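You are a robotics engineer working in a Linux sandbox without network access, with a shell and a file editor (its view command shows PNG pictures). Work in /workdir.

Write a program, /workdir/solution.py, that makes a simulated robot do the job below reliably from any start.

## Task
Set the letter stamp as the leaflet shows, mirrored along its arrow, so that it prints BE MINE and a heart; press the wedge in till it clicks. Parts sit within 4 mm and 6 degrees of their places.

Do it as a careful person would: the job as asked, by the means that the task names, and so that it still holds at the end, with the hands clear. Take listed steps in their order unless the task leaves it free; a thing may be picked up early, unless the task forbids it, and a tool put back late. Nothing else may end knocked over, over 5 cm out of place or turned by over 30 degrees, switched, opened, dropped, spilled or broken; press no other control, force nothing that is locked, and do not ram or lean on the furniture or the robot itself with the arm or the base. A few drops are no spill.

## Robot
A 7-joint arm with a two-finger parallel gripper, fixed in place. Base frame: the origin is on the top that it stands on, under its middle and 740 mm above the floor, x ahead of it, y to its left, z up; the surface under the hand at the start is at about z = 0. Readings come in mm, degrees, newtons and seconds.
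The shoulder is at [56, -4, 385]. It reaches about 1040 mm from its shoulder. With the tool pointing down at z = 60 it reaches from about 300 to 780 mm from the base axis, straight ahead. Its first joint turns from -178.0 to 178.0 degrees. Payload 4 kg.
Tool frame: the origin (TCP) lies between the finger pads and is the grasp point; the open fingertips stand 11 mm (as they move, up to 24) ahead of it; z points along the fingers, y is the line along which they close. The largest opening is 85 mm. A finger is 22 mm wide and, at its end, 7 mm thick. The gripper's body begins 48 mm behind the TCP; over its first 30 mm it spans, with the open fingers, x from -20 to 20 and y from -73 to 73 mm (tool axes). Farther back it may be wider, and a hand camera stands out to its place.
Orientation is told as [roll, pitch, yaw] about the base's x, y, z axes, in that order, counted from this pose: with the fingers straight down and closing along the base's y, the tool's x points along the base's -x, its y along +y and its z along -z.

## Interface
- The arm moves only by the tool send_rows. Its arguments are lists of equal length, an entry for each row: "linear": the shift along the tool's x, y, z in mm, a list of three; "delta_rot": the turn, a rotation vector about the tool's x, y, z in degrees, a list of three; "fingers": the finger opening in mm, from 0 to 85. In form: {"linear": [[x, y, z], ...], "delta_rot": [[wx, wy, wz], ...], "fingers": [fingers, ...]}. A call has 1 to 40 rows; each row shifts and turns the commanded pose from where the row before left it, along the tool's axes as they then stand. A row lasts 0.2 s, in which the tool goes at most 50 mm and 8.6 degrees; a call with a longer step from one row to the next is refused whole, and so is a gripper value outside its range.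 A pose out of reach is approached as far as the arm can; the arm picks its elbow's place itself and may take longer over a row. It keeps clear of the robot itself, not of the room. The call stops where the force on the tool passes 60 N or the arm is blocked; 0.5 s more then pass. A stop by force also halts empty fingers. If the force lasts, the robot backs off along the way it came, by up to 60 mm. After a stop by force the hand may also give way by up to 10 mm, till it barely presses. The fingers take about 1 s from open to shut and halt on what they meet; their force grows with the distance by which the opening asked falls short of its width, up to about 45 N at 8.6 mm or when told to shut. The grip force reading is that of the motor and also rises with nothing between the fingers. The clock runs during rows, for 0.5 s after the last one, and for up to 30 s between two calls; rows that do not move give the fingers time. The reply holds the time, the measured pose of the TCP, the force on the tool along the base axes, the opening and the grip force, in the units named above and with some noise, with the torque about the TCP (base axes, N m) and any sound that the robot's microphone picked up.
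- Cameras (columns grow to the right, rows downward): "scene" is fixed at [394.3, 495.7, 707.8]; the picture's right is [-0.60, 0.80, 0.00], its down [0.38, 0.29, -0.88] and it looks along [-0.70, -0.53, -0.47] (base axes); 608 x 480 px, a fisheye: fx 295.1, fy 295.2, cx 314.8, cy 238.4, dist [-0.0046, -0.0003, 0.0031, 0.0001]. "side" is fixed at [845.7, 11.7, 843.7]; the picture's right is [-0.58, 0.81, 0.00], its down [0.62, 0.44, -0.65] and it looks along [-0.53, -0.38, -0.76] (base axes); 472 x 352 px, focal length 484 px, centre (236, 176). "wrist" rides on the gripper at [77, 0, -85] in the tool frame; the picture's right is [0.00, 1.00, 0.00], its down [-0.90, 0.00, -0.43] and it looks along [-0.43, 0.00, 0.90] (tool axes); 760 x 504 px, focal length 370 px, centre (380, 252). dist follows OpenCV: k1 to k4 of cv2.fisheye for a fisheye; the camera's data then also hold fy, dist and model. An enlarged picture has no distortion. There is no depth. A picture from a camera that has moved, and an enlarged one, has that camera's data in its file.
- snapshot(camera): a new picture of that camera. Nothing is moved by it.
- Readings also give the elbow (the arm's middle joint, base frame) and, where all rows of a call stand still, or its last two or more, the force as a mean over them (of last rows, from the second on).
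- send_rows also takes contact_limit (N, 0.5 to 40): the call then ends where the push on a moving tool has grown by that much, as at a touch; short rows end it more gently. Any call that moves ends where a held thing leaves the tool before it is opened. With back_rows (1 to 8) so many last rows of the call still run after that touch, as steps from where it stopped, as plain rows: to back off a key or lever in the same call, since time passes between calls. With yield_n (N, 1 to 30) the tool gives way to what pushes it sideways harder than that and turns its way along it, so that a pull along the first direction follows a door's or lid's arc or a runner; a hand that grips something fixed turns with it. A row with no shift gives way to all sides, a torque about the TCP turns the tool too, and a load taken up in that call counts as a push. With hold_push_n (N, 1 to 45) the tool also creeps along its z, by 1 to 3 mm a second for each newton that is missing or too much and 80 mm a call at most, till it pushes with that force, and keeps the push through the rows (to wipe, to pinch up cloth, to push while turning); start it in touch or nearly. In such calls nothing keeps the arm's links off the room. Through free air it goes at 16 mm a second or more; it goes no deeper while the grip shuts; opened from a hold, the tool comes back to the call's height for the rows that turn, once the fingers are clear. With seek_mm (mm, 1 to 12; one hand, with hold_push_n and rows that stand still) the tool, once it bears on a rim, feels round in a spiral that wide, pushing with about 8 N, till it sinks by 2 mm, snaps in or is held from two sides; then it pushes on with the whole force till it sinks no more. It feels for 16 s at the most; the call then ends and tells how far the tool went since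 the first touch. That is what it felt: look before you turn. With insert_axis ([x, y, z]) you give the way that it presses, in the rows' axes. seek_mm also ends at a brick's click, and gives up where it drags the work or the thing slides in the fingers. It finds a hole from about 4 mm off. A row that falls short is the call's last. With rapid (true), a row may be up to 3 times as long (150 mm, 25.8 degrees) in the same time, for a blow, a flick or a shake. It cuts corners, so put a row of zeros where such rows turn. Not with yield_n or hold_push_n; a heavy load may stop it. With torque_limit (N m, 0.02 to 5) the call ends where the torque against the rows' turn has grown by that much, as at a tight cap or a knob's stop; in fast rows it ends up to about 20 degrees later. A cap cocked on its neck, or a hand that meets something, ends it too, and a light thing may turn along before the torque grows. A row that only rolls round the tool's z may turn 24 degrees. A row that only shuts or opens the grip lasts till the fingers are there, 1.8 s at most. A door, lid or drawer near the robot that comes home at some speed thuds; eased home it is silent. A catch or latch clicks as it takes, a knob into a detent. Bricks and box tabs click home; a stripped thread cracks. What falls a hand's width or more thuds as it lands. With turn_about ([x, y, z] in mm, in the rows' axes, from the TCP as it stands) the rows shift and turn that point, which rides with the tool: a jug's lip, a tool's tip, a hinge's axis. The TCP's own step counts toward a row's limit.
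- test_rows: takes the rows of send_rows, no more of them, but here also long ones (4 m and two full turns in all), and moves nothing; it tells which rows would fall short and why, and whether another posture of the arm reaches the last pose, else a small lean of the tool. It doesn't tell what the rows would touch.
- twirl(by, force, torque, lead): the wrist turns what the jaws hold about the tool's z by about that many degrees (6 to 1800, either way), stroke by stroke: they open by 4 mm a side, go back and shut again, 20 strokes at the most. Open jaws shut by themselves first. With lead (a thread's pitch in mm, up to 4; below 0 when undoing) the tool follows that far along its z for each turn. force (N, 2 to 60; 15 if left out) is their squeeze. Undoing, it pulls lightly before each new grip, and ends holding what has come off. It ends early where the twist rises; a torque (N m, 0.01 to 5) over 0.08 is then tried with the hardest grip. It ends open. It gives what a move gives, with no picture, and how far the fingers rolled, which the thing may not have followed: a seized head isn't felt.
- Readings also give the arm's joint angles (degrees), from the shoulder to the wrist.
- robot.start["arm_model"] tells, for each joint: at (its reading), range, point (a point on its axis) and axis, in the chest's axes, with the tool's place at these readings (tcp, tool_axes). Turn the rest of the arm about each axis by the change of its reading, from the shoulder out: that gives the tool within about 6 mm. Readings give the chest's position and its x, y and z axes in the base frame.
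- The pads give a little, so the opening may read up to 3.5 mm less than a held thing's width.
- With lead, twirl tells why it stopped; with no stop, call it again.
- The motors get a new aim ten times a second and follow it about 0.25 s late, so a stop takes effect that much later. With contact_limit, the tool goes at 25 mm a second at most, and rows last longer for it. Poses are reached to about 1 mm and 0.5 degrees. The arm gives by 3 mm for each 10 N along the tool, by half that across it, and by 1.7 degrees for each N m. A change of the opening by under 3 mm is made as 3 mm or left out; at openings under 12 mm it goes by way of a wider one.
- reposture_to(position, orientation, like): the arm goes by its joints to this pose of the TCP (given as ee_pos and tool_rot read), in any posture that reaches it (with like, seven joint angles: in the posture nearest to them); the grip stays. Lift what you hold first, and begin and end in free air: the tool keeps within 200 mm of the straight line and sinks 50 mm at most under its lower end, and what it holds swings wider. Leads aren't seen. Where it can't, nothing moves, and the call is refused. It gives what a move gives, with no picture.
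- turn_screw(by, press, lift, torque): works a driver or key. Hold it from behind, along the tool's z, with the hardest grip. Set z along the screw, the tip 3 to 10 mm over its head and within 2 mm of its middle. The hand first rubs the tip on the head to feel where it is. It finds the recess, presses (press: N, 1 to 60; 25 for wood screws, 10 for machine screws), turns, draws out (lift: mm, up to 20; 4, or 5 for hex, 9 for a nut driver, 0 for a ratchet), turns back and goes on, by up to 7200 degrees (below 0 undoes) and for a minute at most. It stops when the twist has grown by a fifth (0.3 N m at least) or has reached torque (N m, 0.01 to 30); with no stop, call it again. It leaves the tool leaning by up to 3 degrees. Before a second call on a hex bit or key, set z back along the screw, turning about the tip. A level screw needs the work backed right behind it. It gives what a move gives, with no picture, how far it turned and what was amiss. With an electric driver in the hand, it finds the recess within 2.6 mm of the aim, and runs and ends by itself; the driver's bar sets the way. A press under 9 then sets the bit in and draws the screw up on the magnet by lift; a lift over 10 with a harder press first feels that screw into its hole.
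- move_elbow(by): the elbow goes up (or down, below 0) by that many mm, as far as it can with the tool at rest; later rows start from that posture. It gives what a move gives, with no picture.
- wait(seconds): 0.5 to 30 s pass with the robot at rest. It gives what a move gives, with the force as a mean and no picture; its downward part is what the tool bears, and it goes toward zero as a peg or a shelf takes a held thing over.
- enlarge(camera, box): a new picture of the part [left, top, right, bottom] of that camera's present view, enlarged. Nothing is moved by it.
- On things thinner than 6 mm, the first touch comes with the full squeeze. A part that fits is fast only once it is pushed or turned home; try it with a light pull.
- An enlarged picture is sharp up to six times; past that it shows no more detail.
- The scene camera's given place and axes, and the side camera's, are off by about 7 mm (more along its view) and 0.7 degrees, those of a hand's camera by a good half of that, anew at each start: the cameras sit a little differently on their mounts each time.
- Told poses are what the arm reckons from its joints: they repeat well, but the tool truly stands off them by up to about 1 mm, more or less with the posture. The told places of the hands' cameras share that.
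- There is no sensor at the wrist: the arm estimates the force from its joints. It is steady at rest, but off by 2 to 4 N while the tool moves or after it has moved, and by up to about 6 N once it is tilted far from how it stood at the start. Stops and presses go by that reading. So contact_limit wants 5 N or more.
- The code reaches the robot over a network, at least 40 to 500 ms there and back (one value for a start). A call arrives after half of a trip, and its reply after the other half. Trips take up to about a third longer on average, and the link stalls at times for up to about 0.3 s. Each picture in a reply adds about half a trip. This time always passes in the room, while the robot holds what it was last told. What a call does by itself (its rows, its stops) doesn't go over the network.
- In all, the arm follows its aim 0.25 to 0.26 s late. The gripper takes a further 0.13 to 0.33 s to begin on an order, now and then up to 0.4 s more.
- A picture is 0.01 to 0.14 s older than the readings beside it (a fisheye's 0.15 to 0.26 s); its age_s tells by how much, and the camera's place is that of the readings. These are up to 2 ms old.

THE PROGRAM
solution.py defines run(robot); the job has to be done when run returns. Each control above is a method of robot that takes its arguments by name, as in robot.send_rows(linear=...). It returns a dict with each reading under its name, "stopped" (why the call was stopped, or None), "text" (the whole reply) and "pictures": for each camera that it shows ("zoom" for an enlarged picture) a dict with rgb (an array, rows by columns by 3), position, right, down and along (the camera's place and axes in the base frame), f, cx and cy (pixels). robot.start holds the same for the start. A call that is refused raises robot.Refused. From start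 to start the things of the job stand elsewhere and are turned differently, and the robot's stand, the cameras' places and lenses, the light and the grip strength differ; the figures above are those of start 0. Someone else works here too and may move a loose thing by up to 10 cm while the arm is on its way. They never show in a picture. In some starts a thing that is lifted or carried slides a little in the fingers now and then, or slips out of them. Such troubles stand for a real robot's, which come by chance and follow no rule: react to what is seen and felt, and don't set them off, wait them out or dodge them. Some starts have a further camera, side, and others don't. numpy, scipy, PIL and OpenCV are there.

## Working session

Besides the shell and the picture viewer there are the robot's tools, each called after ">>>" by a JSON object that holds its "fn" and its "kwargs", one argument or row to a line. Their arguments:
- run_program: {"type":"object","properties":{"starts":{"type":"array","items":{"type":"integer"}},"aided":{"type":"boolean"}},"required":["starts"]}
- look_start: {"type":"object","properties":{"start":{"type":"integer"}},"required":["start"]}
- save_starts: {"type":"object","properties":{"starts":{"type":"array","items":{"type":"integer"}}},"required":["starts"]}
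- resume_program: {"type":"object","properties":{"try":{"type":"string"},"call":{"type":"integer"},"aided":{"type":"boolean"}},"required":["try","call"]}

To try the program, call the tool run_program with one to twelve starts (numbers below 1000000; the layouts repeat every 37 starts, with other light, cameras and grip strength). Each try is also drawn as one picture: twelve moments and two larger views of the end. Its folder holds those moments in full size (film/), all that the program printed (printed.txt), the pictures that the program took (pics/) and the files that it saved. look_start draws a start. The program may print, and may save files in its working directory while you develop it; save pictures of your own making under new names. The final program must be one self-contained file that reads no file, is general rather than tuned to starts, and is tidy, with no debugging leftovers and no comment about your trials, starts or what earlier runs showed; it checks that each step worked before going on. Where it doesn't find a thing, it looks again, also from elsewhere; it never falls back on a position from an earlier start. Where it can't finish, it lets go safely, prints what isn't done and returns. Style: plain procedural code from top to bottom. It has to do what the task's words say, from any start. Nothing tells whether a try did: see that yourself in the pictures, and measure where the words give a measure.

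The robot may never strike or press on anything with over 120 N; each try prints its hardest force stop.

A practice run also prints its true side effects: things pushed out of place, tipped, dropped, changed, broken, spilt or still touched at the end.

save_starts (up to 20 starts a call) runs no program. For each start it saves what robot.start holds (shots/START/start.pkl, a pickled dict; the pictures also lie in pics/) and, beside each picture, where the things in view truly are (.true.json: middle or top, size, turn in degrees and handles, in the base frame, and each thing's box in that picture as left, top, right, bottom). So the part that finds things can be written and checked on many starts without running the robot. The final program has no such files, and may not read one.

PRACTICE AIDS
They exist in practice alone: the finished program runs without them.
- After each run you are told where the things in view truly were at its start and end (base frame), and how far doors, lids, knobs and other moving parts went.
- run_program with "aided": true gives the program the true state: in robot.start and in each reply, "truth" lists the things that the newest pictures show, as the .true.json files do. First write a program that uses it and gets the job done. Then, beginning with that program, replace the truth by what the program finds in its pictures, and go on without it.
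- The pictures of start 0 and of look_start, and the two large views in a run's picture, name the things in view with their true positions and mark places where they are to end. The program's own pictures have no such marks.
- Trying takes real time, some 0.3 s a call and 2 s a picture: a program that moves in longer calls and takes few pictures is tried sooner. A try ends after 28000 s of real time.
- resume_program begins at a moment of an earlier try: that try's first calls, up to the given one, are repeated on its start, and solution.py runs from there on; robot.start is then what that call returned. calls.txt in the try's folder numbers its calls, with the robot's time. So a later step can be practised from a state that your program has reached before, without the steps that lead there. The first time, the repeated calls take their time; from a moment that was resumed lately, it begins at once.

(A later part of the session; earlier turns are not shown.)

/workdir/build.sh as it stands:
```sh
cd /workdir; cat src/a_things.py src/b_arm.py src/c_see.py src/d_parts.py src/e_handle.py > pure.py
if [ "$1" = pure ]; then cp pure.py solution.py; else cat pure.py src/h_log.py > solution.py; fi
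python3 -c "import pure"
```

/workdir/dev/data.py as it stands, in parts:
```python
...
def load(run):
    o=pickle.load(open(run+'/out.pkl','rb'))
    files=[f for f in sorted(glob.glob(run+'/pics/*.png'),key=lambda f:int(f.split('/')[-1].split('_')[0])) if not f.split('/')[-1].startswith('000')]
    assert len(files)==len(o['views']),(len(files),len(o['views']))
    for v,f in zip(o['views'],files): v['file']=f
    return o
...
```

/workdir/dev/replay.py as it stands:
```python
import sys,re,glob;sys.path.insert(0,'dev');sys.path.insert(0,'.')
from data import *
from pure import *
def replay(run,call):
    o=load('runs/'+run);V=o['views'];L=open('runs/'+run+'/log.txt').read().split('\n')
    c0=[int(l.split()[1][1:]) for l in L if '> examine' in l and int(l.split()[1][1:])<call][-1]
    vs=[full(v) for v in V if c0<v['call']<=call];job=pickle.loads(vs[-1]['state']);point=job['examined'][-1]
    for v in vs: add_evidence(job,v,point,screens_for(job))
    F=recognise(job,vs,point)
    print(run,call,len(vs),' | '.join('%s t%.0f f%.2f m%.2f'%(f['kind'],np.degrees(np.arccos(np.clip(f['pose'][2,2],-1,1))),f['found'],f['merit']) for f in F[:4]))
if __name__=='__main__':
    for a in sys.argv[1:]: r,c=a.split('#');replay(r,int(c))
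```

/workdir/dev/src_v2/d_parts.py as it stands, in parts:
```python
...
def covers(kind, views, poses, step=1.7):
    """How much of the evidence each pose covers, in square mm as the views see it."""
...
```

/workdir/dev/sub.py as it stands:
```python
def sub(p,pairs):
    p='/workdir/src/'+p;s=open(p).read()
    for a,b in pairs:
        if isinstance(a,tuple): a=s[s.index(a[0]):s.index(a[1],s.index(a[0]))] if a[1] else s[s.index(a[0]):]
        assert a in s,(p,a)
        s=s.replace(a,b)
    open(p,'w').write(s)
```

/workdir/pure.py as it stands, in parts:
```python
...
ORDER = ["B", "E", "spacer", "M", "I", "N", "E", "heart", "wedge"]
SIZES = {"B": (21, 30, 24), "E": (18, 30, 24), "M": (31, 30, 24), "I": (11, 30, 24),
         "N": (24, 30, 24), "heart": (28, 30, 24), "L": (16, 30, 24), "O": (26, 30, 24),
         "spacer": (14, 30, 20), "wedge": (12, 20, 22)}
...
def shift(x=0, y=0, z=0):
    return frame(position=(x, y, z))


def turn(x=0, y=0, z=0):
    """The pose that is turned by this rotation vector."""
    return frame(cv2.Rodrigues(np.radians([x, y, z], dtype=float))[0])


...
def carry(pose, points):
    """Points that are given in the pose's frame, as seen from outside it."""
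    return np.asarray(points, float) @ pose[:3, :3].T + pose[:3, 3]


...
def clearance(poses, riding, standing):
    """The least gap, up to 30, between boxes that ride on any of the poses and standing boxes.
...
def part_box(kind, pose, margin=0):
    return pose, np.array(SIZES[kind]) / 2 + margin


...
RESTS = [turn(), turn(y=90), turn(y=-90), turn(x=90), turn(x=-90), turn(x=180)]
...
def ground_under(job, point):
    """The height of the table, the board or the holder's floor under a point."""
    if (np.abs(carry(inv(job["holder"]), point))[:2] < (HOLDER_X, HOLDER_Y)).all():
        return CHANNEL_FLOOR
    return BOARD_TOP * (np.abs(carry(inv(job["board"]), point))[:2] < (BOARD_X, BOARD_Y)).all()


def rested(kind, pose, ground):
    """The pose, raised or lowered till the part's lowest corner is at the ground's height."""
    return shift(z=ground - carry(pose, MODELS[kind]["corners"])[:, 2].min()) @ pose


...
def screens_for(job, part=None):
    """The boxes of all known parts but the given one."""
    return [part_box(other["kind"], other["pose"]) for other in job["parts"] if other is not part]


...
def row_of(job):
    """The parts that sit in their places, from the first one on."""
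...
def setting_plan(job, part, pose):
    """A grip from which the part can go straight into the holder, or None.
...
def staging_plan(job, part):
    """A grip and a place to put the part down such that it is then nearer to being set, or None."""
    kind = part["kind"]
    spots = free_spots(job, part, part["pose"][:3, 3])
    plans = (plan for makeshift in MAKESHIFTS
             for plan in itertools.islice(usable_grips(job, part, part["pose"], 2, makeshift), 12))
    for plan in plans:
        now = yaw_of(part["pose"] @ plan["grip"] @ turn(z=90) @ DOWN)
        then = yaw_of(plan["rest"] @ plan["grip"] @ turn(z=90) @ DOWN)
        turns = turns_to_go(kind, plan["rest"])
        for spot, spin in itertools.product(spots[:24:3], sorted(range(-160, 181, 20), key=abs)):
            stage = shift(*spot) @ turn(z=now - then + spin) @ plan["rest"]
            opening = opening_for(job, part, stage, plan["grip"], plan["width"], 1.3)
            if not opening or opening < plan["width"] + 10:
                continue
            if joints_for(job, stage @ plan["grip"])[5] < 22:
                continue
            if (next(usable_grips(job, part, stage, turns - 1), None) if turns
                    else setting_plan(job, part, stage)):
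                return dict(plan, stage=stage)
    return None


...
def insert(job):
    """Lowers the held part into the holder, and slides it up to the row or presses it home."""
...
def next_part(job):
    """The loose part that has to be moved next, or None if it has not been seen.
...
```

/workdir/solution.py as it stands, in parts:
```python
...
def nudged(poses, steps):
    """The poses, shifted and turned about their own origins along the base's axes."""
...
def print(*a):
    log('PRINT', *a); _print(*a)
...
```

View /tmp/m.png

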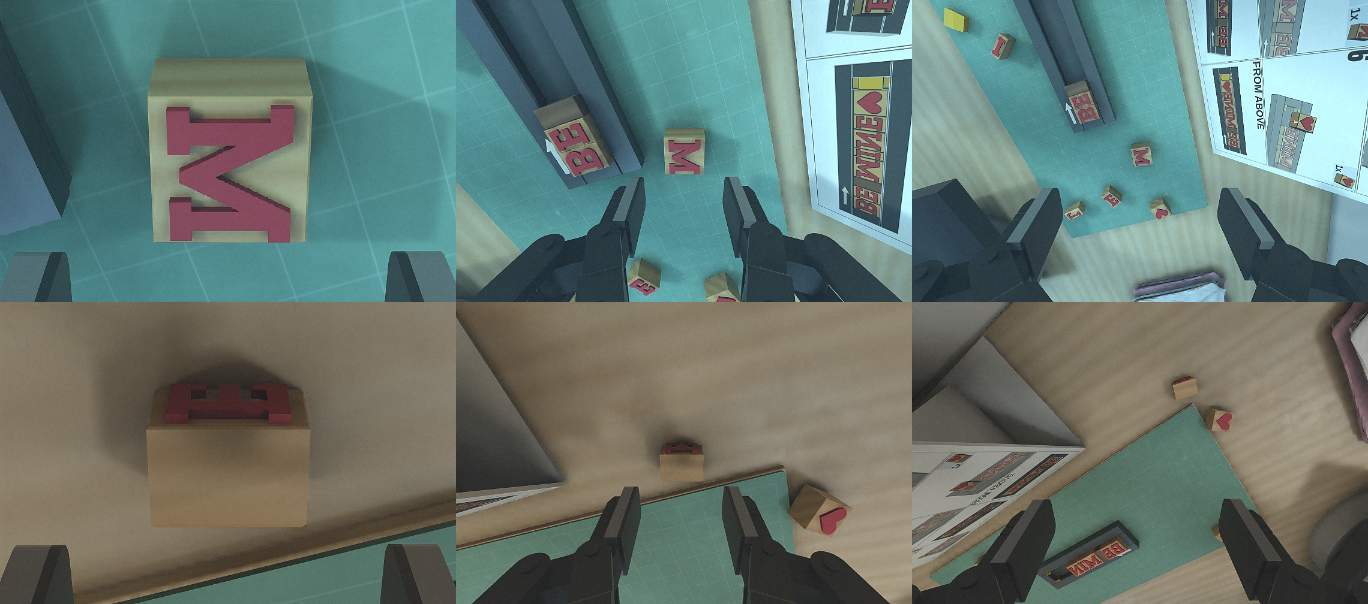

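```bash
cd /workdir && python3 - <<'E'
import sys;sys.path.insert(0,'dev')
from sub import sub
sub('e_handle.py',[('''                    else setting_plan(job, part, stage)):
''','''                    else kind not in ORDER or setting_plan(job, part, stage)):
''')])
E
sh build.sh pure && python3 - <<'E'
import sys,pickle,time,traceback;sys.path.insert(0,'/workdir')
from pure import *
o=pickle.load(open('/workdir/runs/048_start1071/out.pkl','rb'))
calls=sorted(o['states']);n=0;none=0;t0=time.time()
rng=np.random.default_rng(1)
for c in calls[1:-2:3]:
    job=pickle.loads(o['states'][c]);job['reply']={'opening':85}
    if len(row_of(job))==9: continue
    for kind in SIZES:
        spot=carry(job['board'],(rng.uniform(-280,280),rng.uniform(-130,130),0)) if rng.random()<0.7 else carry(job['holder'],(rng.uniform(-80,0),rng.uniform(-5,5),0))
        pose=rested(kind,shift(*spot)@turn(z=rng.uniform(0,360))@RESTS[rng.integers(6)],ground_under(job,spot))
        part={'kind':kind,'pose':pose,'sure':False}
        if clearance([pose],[part_box(kind,np.eye(4))],screens_for(job))<0: continue
        j=dict(job,parts=job['parts']+[part])
        try:
            p=staging_plan(j,part);n+=1;none+=p is None
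            if len(row_of(j))<9: next_part(j)
        except Exception: traceback.print_exc()
print(n,none,round(time.time()-t0))
E
awk 'length>100' solution.py; cmp solution.py pure.py && wc -l solution.py; grep -n -i -E 'truth|open\(|pickle|debug|TEST|trial' solution.py
```

```text
48 0 23
1906 solution.py
930:    inside = [sum(cv2.pointPolygonTest(ring, (x, y), False) >= 0 for ring in rings) == 1
1041:    """Improves the poses by random trials; the plan gives the trials' size and how many go on."""
1050:        trials = nudged(np.repeat(poses, count, axis=0), steps)
1051:        results = covers(kind, views, trials).reshape(-1, count)
1054:        poses[better], scores[better] = trials[winners], results.max(1)[better]
1063:    ground, trials = ground_under(job, point), []
1068:        trials.append((kind, *climb(job, kind, views, np.array(seeds), plan)))
1069:    most = max(scores[0] for _, _, scores in trials)
1071:    for kind, poses, scores in trials:
```

```bash
cd /workdir && python3 - <<'E'
import sys;sys.path.insert(0,'dev')
from sub import sub
sub('d_parts.py',[
("Improves the poses by random trials; the plan gives the trials' size and how many go on.","Improves the poses by random steps; the plan gives the steps' size and how many go on."),
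("trials = nudged(np.repeat","moved = nudged(np.repeat"),("covers(kind, views, trials)","covers(kind, views, moved)"),("= trials[winners]","= moved[winners]"),
("ground, trials =","ground, rough ="),("trials.append","rough.append"),("in trials)","in rough)"),("in trials:","in rough:")])
E
sh build.sh pure && grep -c -i trial solution.py; awk 'length>100' solution.py; cp solution.py dev/final_v3.py; md5sum solution.py; python3 dev/replay.py '039_start35#1308'
```

```text
0
047a8bd841c6a4b52c47a8374deb8001  solution.py
039_start35 1308 2 wedge t0 f0.86 m2.29 | wedge t0 f0.86 m2.28 | wedge t180 f0.39 m1.86 | wedge t180 f0.38 m1.84
```

>>> {"fn": "run_program", "kwargs": {
  "starts": [37000,37001,37003,37004,37005,37006,37008,37009,37010,37012,37013]
}}

```text
start 37000: the program ran to its end; ended at 859 s after 682 calls; force stops 0; side effects: none; picture: runs/049_start37000/film.png
truly, at the start (base frame, mm): letter b block middle [593.0, -473.0, 17.0], turned -180.0 degrees; letter e block middle [412.0, -166.0, 12.0], turned 33.0 degrees; dark spacer block middle [20.0, -243.0, 18.0], turned 177.0 degrees; letter m block middle [303.0, -401.0, 20.0], turned -45.0 degrees; letter i block middle [555.0, -277.0, 20.0], turned 46.0 degrees; letter n block middle [660.0, -407.0, 15.0], turned 170.0 degrees; letter e block middle [462.0, -341.0, 20.0], turned 18.0 degrees; heart block middle [178.0, -214.0, 20.0], turned 67.0 degrees; yellow wedge middle [285.0, -220.0, 14.0], turned -137.0 degrees; stamp holder middle [321.0, -325.0, 17.0], turned 180.0 degrees; letter o block middle [488.0, -425.0, 20.0], turned 170.0 degrees; green project board middle [323.0, -325.0, 4.0], turned 180.0 degrees
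truly, at the end (base frame, mm): letter b block middle [242.0, -325.0, 26.0], turned 180.0 degrees; letter e block middle [361.0, -325.0, 26.0], turned 180.0 degrees; dark spacer block middle [278.0, -325.0, 24.0], turned 180.0 degrees; letter m block middle [300.0, -325.0, 26.0], turned -180.0 degrees; letter i block middle [322.0, -325.0, 26.0], turned 0.0 degrees; letter n block middle [339.0, -326.0, 26.0], turned 180.0 degrees; letter e block middle [262.0, -325.0, 26.0], turned 180.0 degrees; heart block middle [384.0, -325.0, 26.0], turned 180.0 degrees; yellow wedge middle [404.0, -325.0, 25.0], turned 0.0 degrees; stamp holder middle [321.0, -325.0, 17.0], turned 180.0 degrees; green project board middle [323.0, -325.0, 4.0], turned 180.0 degrees; letter o block middle [488.0, -425.0, 20.0], turned 170.0 degrees; letter l block middle [78.0, -230.0, 20.0], turned -168.0 degrees; letter stamp leaflet middle [340.0, -587.0, 133.0], turned -178.0 degrees
The stamp is set, and its wedge has clicked home.

start 37001: the program ran to its end; ended at 817 s after 655 calls; force stops 0; side effects: none; picture: runs/049_start37001/film.png
truly, at the start (base frame, mm): letter b block middle [677.0, 298.0, 20.0], turned 13.0 degrees; letter e block middle [470.0, 300.0, 20.0], turned 172.0 degrees; dark spacer block middle [346.0, 168.0, 18.0], turned -86.0 degrees; letter m block middle [357.0, 39.0, 20.0], turned 62.0 degrees; letter i block middle [392.0, 191.0, 20.0], turned 20.0 degrees; letter n block middle [514.0, 334.0, 20.0], turned -36.0 degrees; letter e block middle [486.0, 11.0, 20.0], turned -179.0 degrees; heart block middle [212.0, 118.0, 16.0], turned -79.0 degrees; yellow wedge middle [424.0, 262.0, 14.0], turned -109.0 degrees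; letter stamp leaflet middle [644.0, -46.0, 133.0], turned -135.0 degrees; stamp holder middle [457.0, 139.0, 17.0], turned -135.0 degrees; green project board middle [458.0, 140.0, 4.0], turned -135.0 degrees; letter o block middle [646.0, 186.0, 20.0], turned -145.0 degrees
truly, at the end (base frame, mm): letter b block middle [401.0, 83.0, 26.0], turned -135.0 degrees; letter e block middle [415.0, 96.0, 26.0], turned -135.0 degrees; dark spacer block middle [426.0, 108.0, 24.0], turned -135.0 degrees; letter m block middle [442.0, 124.0, 26.0], turned -135.0 degrees; letter i block middle [457.0, 138.0, 26.0], turned 45.0 degrees; letter n block middle [469.0, 151.0, 26.0], turned -135.0 degrees; letter e block middle [484.0, 166.0, 26.0], turned -135.0 degrees; heart block middle [500.0, 182.0, 26.0], turned -135.0 degrees; yellow wedge middle [516.0, 197.0, 25.0], turned 45.0 degrees; stamp holder middle [457.0, 138.0, 17.0], turned -135.0 degrees; green project board middle [458.0, 140.0, 4.0], turned -135.0 degrees; letter o block middle [646.0, 186.0, 20.0], turned -145.0 degrees; letter stamp leaflet middle [644.0, -46.0, 133.0], turned -135.0 degrees; letter l block middle [218.0, 34.0, 20.0], turned -123.0 degrees
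Setback: the B slipped out of the fingers
Setback: the E slipped out of the fingers
The stamp is set, and its wedge has clicked home.

start 37003: the program ran to its end; ended at 1176 s after 806 calls; force stops 0; side effects: none; picture: runs/049_start37003/film.png
truly, at the start (base frame, mm): letter b block middle [865.0, 166.0, 11.0], turned -56.0 degrees; letter e block middle [431.0, 211.0, 9.0], turned -118.0 degrees; dark spacer block middle [381.0, -151.0, 18.0], turned 133.0 degrees; letter m block middle [605.0, -33.0, 20.0], turned -118.0 degrees; letter i block middle [587.0, 297.0, 20.0], turned 145.0 degrees; letter n block middle [774.0, 313.0, 20.0], turned 149.0 degrees; letter e block middle [686.0, 245.0, 20.0], turned 152.0 degrees; heart block middle [285.0, -50.0, 20.0], turned 142.0 degrees; yellow wedge middle [473.0, 236.0, 6.0], turned 53.0 degrees; stamp holder middle [563.0, 103.0, 17.0], turned -135.0 degrees; green project board middle [564.0, 105.0, 4.0], turned -135.0 degrees; letter l block middle [324.0, -1.0, 20.0], turned -123.0 degrees; letter o block middle [752.0, 151.0, 20.0], turned -145.0 degrees; letter stamp leaflet middle [760.0, -70.0, 133.0], turned -135.0 degrees
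truly, at the end (base frame, mm): letter b block middle [507.0, 47.0, 26.0], turned -135.0 degrees; letter e block middle [590.0, 130.0, 26.0], turned -135.0 degrees; dark spacer block middle [532.0, 72.0, 24.0], turned -135.0 degrees; letter m block middle [548.0, 88.0, 26.0], turned -135.0 degrees; letter i block middle [563.0, 103.0, 26.0], turned -135.0 degrees; letter n block middle [575.0, 116.0, 26.0], turned -135.0 degrees; letter e block middle [521.0, 61.0, 26.0], turned -135.0 degrees; heart block middle [606.0, 147.0, 26.0], turned -135.0 degrees; yellow wedge middle [622.0, 162.0, 25.0], turned 45.0 degrees; stamp holder middle [563.0, 103.0, 17.0], turned -135.0 degrees; green project board middle [564.0, 105.0, 4.0], turned -135.0 degrees; letter o block middle [752.0, 151.0, 20.0], turned -145.0 degrees; letter l block middle [324.0, -1.0, 20.0], turned -123.0 degrees; letter stamp leaflet middle [760.0, -70.0, 133.0], turned -135.0 degrees
Setback: the fingers did not get hold of the E
The stamp is set, and its wedge has clicked home.

start 37004: the program ran to its end; ended at 863 s after 610 calls; force stops 0; side effects: none; picture: runs/049_start37004/film.png
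truly, at the start (base frame, mm): letter b block middle [123.0, 816.0, 17.0], turned -68.0 degrees; letter e block middle [212.0, 466.0, 20.0], turned -84.0 degrees; dark spacer block middle [113.0, 380.0, 7.0], turned 91.0 degrees; letter m block middle [305.0, 433.0, 20.0], turned -143.0 degrees; letter i block middle [154.0, 593.0, 20.0], turned 50.0 degrees; letter n block middle [177.0, 812.0, 20.0], turned -114.0 degrees; letter e block middle [403.0, 440.0, 20.0], turned -33.0 degrees; heart block middle [127.0, 480.0, 18.0], turned -36.0 degrees; yellow wedge middle [203.0, 599.0, 14.0], turned 18.0 degrees; letter l block middle [180.0, 328.0, 20.0], turned -78.0 degrees; letter stamp leaflet middle [538.0, 573.0, 133.0], turned -90.0 degrees; stamp holder middle [275.0, 571.0, 17.0], turned -90.0 degrees; green project board middle [275.0, 573.0, 4.0], turned -90.0 degrees; letter o block middle [375.0, 738.0, 20.0], turned -100.0 degrees
truly, at the end (base frame, mm): letter b block middle [275.0, 492.0, 26.0], turned -90.0 degrees; letter e block middle [275.0, 512.0, 26.0], turned -90.0 degrees; dark spacer block middle [275.0, 528.0, 24.0], turned 90.0 degrees; letter m block middle [275.0, 550.0, 26.0], turned -90.0 degrees; letter i block middle [275.0, 571.0, 26.0], turned 90.0 degrees; letter n block middle [275.0, 589.0, 26.0], turned -90.0 degrees; letter e block middle [275.0, 610.0, 26.0], turned -90.0 degrees; heart block middle [275.0, 633.0, 26.0], turned -90.0 degrees; yellow wedge middle [275.0, 654.0, 25.0], turned 90.0 degrees; stamp holder middle [275.0, 571.0, 17.0], turned -90.0 degrees; green project board middle [275.0, 573.0, 4.0], turned -90.0 degrees; letter o block middle [375.0, 738.0, 20.0], turned -100.0 degrees; letter l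 block middle [180.0, 328.0, 20.0], turned -78.0 degrees; letter stamp leaflet middle [538.0, 573.0, 133.0], turned -90.0 degrees
The stamp is set, and its wedge has clicked home.

start 37005: the program ran to its end; ended at 1144 s after 780 calls; force stops 0; side effects: none; picture: runs/049_start37005/film.png
truly, at the start (base frame, mm): letter b block middle [589.0, 443.0, 11.0], turned -48.0 degrees; letter e block middle [451.0, 253.0, 20.0], turned -44.0 degrees; dark spacer block middle [322.0, -76.0, 18.0], turned 8.0 degrees; letter m block middle [404.0, -5.0, 20.0], turned -100.0 degrees; letter i block middle [519.0, 228.0, 20.0], turned 177.0 degrees; letter n block middle [547.0, 280.0, 20.0], turned -17.0 degrees; letter e block middle [633.0, 155.0, 20.0], turned 85.0 degrees; heart block middle [385.0, 217.0, 16.0], turned 146.0 degrees; yellow wedge middle [601.0, 313.0, 14.0], turned -105.0 degrees; letter stamp leaflet middle [746.0, -19.0, 133.0], turned -134.0 degrees; stamp holder middle [528.0, 139.0, 17.0], turned -135.0 degrees; green project board middle [529.0, 140.0, 4.0], turned -135.0 degrees; letter o block middle [716.0, 186.0, 20.0], turned -145.0 degrees; letter l block middle [289.0, 34.0, 20.0], turned -123.0 degrees
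truly, at the end (base frame, mm): letter b block middle [472.0, 83.0, 26.0], turned -135.0 degrees; letter e block middle [555.0, 166.0, 26.0], turned -135.0 degrees; dark spacer block middle [497.0, 108.0, 24.0], turned 45.0 degrees; letter m block middle [513.0, 124.0, 26.0], turned -135.0 degrees; letter i block middle [527.0, 139.0, 26.0], turned -135.0 degrees; letter n block middle [540.0, 151.0, 26.0], turned -135.0 degrees; letter e block middle [485.0, 96.0, 26.0], turned -135.0 degrees; heart block middle [571.0, 182.0, 26.0], turned -135.0 degrees; yellow wedge middle [587.0, 197.0, 25.0], turned -135.0 degrees; stamp holder middle [528.0, 138.0, 17.0], turned -135.0 degrees; green project board middle [529.0, 140.0, 4.0], turned -135.0 degrees; letter o block middle [716.0, 186.0, 20.0], turned -145.0 degrees; letter stamp leaflet middle [746.0, -19.0, 133.0], turned -134.0 degrees; letter l block middle [288.0, 34.0, 20.0], turned -123.0 degrees
Setback: the B slipped out of the fingers
Setback: the B slipped out of the fingers
Setback: the M slipped out of the fingers
The stamp is set, and its wedge has clicked home.

start 37006: the program ran to its end; ended at 1246 s after 840 calls; force stops 0; side effects: none; picture: runs/049_start37006/film.png
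truly, at the start (base frame, mm): letter b block middle [506.0, 297.0, 20.0], turned 18.0 degrees; letter e block middle [368.0, 129.0, 20.0], turned 37.0 degrees; dark spacer block middle [279.0, -92.0, 10.0], turned 58.0 degrees; letter m block middle [359.0, -1.0, 20.0], turned -102.0 degrees; letter i block middle [780.0, 364.0, 12.0], turned -41.0 degrees; letter n block middle [772.0, 259.0, 20.0], turned 121.0 degrees; letter e block middle [550.0, 34.0, 20.0], turned 52.0 degrees; heart block middle [368.0, -110.0, 20.0], turned -90.0 degrees; yellow wedge middle [589.0, 362.0, 14.0], turned 162.0 degrees; letter stamp leaflet middle [722.0, -42.0, 133.0], turned -136.0 degrees; stamp holder middle [528.0, 139.0, 17.0], turned -135.0 degrees; green project board middle [529.0, 140.0, 4.0], turned -135.0 degrees; letter l block middle [289.0, 34.0, 20.0], turned -123.0 degrees
truly, at the end (base frame, mm): letter b block middle [472.0, 83.0, 26.0], turned -135.0 degrees; letter e block middle [555.0, 166.0, 26.0], turned -135.0 degrees; dark spacer block middle [497.0, 108.0, 24.0], turned 45.0 degrees; letter m block middle [513.0, 124.0, 26.0], turned -135.0 degrees; letter i block middle [528.0, 138.0, 26.0], turned 45.0 degrees; letter n block middle [540.0, 151.0, 26.0], turned -135.0 degrees; letter e block middle [486.0, 96.0, 26.0], turned -135.0 degrees; heart block middle [571.0, 182.0, 26.0], turned -135.0 degrees; yellow wedge middle [587.0, 197.0, 25.0], turned -135.0 degrees; stamp holder middle [528.0, 138.0, 17.0], turned -135.0 degrees; green project board middle [529.0, 140.0, 4.0], turned -135.0 degrees; letter o block middle [716.0, 186.0, 20.0], turned -145.0 degrees; letter l block middle [288.0, 34.0, 20.0], turned -123.0 degrees;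 letter stamp leaflet middle [722.0, -42.0, 133.0], turned -136.0 degrees
Setback: the spacer is no longer where it was
Setback: the M slipped out of the fingers
Setback: the E slipped out of the fingers
Setback: the heart slipped out of the fingers
The stamp is set, and its wedge has clicked home.

start 37008: the program ran to its end; ended at 1028 s after 778 calls; force stops 0; side effects: none; picture: runs/049_start37008/film.png
truly, at the start (base frame, mm): letter b block middle [511.0, 237.0, 20.0], turned 28.0 degrees; letter e block middle [430.0, 76.0, 20.0], turned -68.0 degrees; dark spacer block middle [350.0, -179.0, 18.0], turned 130.0 degrees; letter m block middle [553.0, -76.0, 20.0], turned 67.0 degrees; letter i block middle [751.0, 311.0, 17.0], turned -37.0 degrees; letter n block middle [527.0, 297.0, 12.0], turned -106.0 degrees; letter e block middle [599.0, 27.0, 20.0], turned 143.0 degrees; heart block middle [264.0, -96.0, 20.0], turned 133.0 degrees; yellow wedge middle [495.0, 165.0, 14.0], turned -164.0 degrees; stamp holder middle [528.0, 68.0, 17.0], turned -135.0 degrees; green project board middle [529.0, 69.0, 4.0], turned -135.0 degrees; letter l block middle [288.0, -37.0, 20.0], turned -123.0 degrees; letter stamp leaflet middle [689.0, -139.0, 133.0], turned -135.0 degrees; letter o block middle [716.0, 115.0, 20.0], turned -145.0 degrees
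truly, at the end (base frame, mm): letter b block middle [472.0, 12.0, 26.0], turned -135.0 degrees; letter e block middle [555.0, 95.0, 26.0], turned -135.0 degrees; dark spacer block middle [497.0, 37.0, 24.0], turned -135.0 degrees; letter m block middle [513.0, 53.0, 26.0], turned -135.0 degrees; letter i block middle [528.0, 68.0, 26.0], turned 45.0 degrees; letter n block middle [540.0, 80.0, 26.0], turned -135.0 degrees; letter e block middle [486.0, 26.0, 26.0], turned -135.0 degrees; heart block middle [571.0, 112.0, 26.0], turned -135.0 degrees; yellow wedge middle [587.0, 127.0, 25.0], turned 45.0 degrees; stamp holder middle [528.0, 68.0, 17.0], turned -135.0 degrees; green project board middle [529.0, 69.0, 4.0], turned -135.0 degrees; letter o block middle [716.0, 115.0, 20.0], turned -145.0 degrees; letter stamp leaflet middle [689.0, -139.0, 133.0], turned -135.0 degrees; letter l block middle [288.0, -37.0, 20.0], turned -123.0 degrees
Setback: the B slipped out of the fingers
Setback: the N is no longer where it was
The stamp is set, and its wedge has clicked home.

start 37009: the program ran to its end; ended at 862 s after 669 calls; force stops 0; side effects: none; picture: runs/049_start37009/film.png
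truly, at the start (base frame, mm): letter b block middle [658.0, 278.0, 20.0], turned 130.0 degrees; letter e block middle [328.0, -79.0, 9.0], turned 95.0 degrees; dark spacer block middle [434.0, 109.0, 18.0], turned 146.0 degrees; letter m block middle [633.0, -4.0, 20.0], turned 7.0 degrees; letter i block middle [636.0, 360.0, 20.0], turned -163.0 degrees; letter n block middle [469.0, 206.0, 20.0], turned 109.0 degrees; letter e block middle [728.0, 126.0, 20.0], turned 72.0 degrees; heart block middle [515.0, 174.0, 20.0], turned 167.0 degrees; yellow wedge middle [558.0, 249.0, 14.0], turned -34.0 degrees
truly, at the end (base frame, mm): letter b block middle [542.0, 83.0, 26.0], turned -135.0 degrees; letter e block middle [626.0, 166.0, 26.0], turned -135.0 degrees; dark spacer block middle [568.0, 108.0, 24.0], turned -135.0 degrees; letter m block middle [583.0, 124.0, 26.0], turned -135.0 degrees; letter i block middle [599.0, 138.0, 26.0], turned -135.0 degrees; letter n block middle [611.0, 151.0, 26.0], turned -135.0 degrees; letter e block middle [556.0, 96.0, 26.0], turned -135.0 degrees; heart block middle [642.0, 182.0, 26.0], turned -135.0 degrees; yellow wedge middle [657.0, 197.0, 25.0], turned 45.0 degrees; stamp holder middle [598.0, 138.0, 17.0], turned -135.0 degrees; green project board middle [600.0, 140.0, 4.0], turned -135.0 degrees; letter o block middle [787.0, 186.0, 20.0], turned -145.0 degrees; letter l block middle [359.0, 34.0, 20.0], turned -123.0 degrees; letter stamp leaflet middle [829.0, -15.0, 133.0], turned -136.0 degrees
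Setback: the B is no longer where it was
The stamp is set, and its wedge has clicked home.

start 37010: the program ran to its end; ended at 983 s after 803 calls; force stops 0; side effects: none; picture: runs/049_start37010/film.png
truly, at the start (base frame, mm): letter b block middle [235.0, 727.0, 20.0], turned -170.0 degrees; letter e block middle [226.0, 214.0, 20.0], turned 37.0 degrees; dark spacer block middle [207.0, 334.0, 18.0], turned 34.0 degrees; letter m block middle [422.0, 573.0, 20.0], turned -107.0 degrees; letter i block middle [186.0, 651.0, 20.0], turned -176.0 degrees; letter n block middle [446.0, 829.0, 20.0], turned -97.0 degrees; letter e block middle [452.0, 455.0, 20.0], turned -128.0 degrees; heart block middle [450.0, 205.0, 20.0], turned 26.0 degrees; yellow wedge middle [181.0, 718.0, 13.0], turned -166.0 degrees; letter l block middle [230.0, 278.0, 20.0], turned -78.0 degrees; letter stamp leaflet middle [591.0, 487.0, 133.0], turned -89.0 degrees; stamp holder middle [325.0, 521.0, 17.0], turned -90.0 degrees; folded white t-shirt middle [362.0, -72.0, 31.0], turned -89.0 degrees; green project board middle [325.0, 523.0, 4.0], turned -90.0 degrees; folded pink t-shirt middle [365.0, -68.0, 10.0], turned -91.0 degrees
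truly, at the end (base frame, mm): letter b block middle [325.0, 442.0, 26.0], turned -90.0 degrees; letter e block middle [325.0, 462.0, 26.0], turned -90.0 degrees; dark spacer block middle [325.0, 478.0, 24.0], turned 90.0 degrees; letter m block middle [325.0, 500.0, 26.0], turned -90.0 degrees; letter i block middle [325.0, 521.0, 26.0], turned -90.0 degrees; letter n block middle [325.0, 539.0, 26.0], turned -90.0 degrees; letter e block middle [325.0, 560.0, 26.0], turned -90.0 degrees; heart block middle [325.0, 583.0, 26.0], turned -90.0 degrees; yellow wedge middle [325.0, 604.0, 25.0], turned -90.0 degrees; stamp holder middle [325.0, 521.0, 17.0], turned -90.0 degrees; green project board middle [325.0, 523.0, 4.0], turned -90.0 degrees; letter o block middle [425.0, 688.0, 20.0], turned -100.0 degrees; letter stamp leaflet middle [591.0, 487.0, 133.0], turned -89.0 degrees; letter l block middle [230.0, 278.0, 20.0], turned -78.0 degrees
Setback: the B slipped out of the fingers
Setback: the E slipped out of the fingers
Setback: the wedge slipped out of the fingers
The stamp is set, and its wedge has clicked home.

start 37012: the program ran to its end; ended at 823 s after 570 calls; force stops 0; side effects: none; picture: runs/049_start37012/film.png
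truly, at the start (base frame, mm): letter b block middle [775.0, 161.0, 20.0], turned 14.0 degrees; letter e block middle [328.0, -181.0, 20.0], turned 150.0 degrees; dark spacer block middle [230.0, -174.0, 14.0], turned 129.0 degrees; letter m block middle [424.0, -166.0, 20.0], turned -127.0 degrees; letter i block middle [400.0, 64.0, 20.0], turned 37.0 degrees; letter n block middle [614.0, 319.0, 20.0], turned 172.0 degrees; letter e block middle [556.0, -83.0, 20.0], turned 90.0 degrees; heart block middle [441.0, 95.0, 20.0], turned -117.0 degrees; yellow wedge middle [424.0, 160.0, 14.0], turned 174.0 degrees; letter stamp leaflet middle [688.0, -138.0, 133.0], turned -135.0 degrees; stamp holder middle [492.0, 32.0, 17.0], turned -135.0 degrees; green project board middle [494.0, 34.0, 4.0], turned -135.0 degrees; letter l block middle [253.0, -72.0, 20.0], turned -123.0 degrees
truly, at the end (base frame, mm): letter b block middle [436.0, -23.0, 26.0], turned -135.0 degrees; letter e block middle [519.0, 60.0, 26.0], turned -135.0 degrees; dark spacer block middle [461.0, 2.0, 24.0], turned -135.0 degrees; letter m block middle [477.0, 18.0, 26.0], turned -135.0 degrees; letter i block middle [492.0, 32.0, 26.0], turned 45.0 degrees; letter n block middle [504.0, 45.0, 26.0], turned -135.0 degrees; letter e block middle [450.0, -10.0, 26.0], turned -135.0 degrees; heart block middle [535.0, 76.0, 26.0], turned -135.0 degrees; yellow wedge middle [551.0, 91.0, 25.0], turned -135.0 degrees; stamp holder middle [492.0, 32.0, 17.0], turned -135.0 degrees; green project board middle [494.0, 34.0, 4.0], turned -135.0 degrees; letter o block middle [681.0, 80.0, 20.0], turned -145.0 degrees; letter stamp leaflet middle [688.0, -138.0, 133.0], turned -135.0 degrees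; letter l block middle [253.0, -72.0, 20.0], turned -123.0 degrees
The stamp is set, and its wedge has clicked home.

start 37013: the program ran to its end; ended at 709 s after 501 calls; force stops 0; side effects: none; picture: runs/049_start37013/film.png
truly, at the start (base frame, mm): letter b block middle [554.0, 283.0, 20.0], turned 146.0 degrees; letter e block middle [487.0, 201.0, 20.0], turned 68.0 degrees; dark spacer block middle [413.0, 45.0, 18.0], turned 14.0 degrees; letter m block middle [690.0, 63.0, 20.0], turned 138.0 degrees; letter i block middle [415.0, 125.0, 20.0], turned -67.0 degrees; letter n block middle [541.0, 213.0, 20.0], turned 28.0 degrees; letter e block middle [758.0, 102.0, 20.0], turned 162.0 degrees; heart block middle [451.0, 97.0, 20.0], turned -172.0 degrees; yellow wedge middle [659.0, 419.0, 6.0], turned -13.0 degrees
truly, at the end (base frame, mm): letter b block middle [543.0, 83.0, 26.0], turned -135.0 degrees; letter e block middle [556.0, 97.0, 26.0], turned -135.0 degrees; dark spacer block middle [568.0, 108.0, 24.0], turned 45.0 degrees; letter m block middle [584.0, 124.0, 26.0], turned -135.0 degrees; letter i block middle [599.0, 138.0, 26.0], turned 45.0 degrees; letter n block middle [611.0, 151.0, 26.0], turned -135.0 degrees; letter e block middle [626.0, 167.0, 26.0], turned -135.0 degrees; heart block middle [642.0, 183.0, 26.0], turned -135.0 degrees; yellow wedge middle [657.0, 198.0, 25.0], turned 45.0 degrees; stamp holder middle [598.0, 139.0, 17.0], turned -135.0 degrees; green project board middle [600.0, 140.0, 4.0], turned -135.0 degrees; letter o block middle [787.0, 186.0, 20.0], turned -145.0 degrees; letter l block middle [359.0, 34.0, 20.0], turned -123.0 degrees; letter stamp leaflet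 middle [796.0, -53.0, 133.0], turned -135.0 degrees
The stamp is set, and its wedge has clicked home.
```

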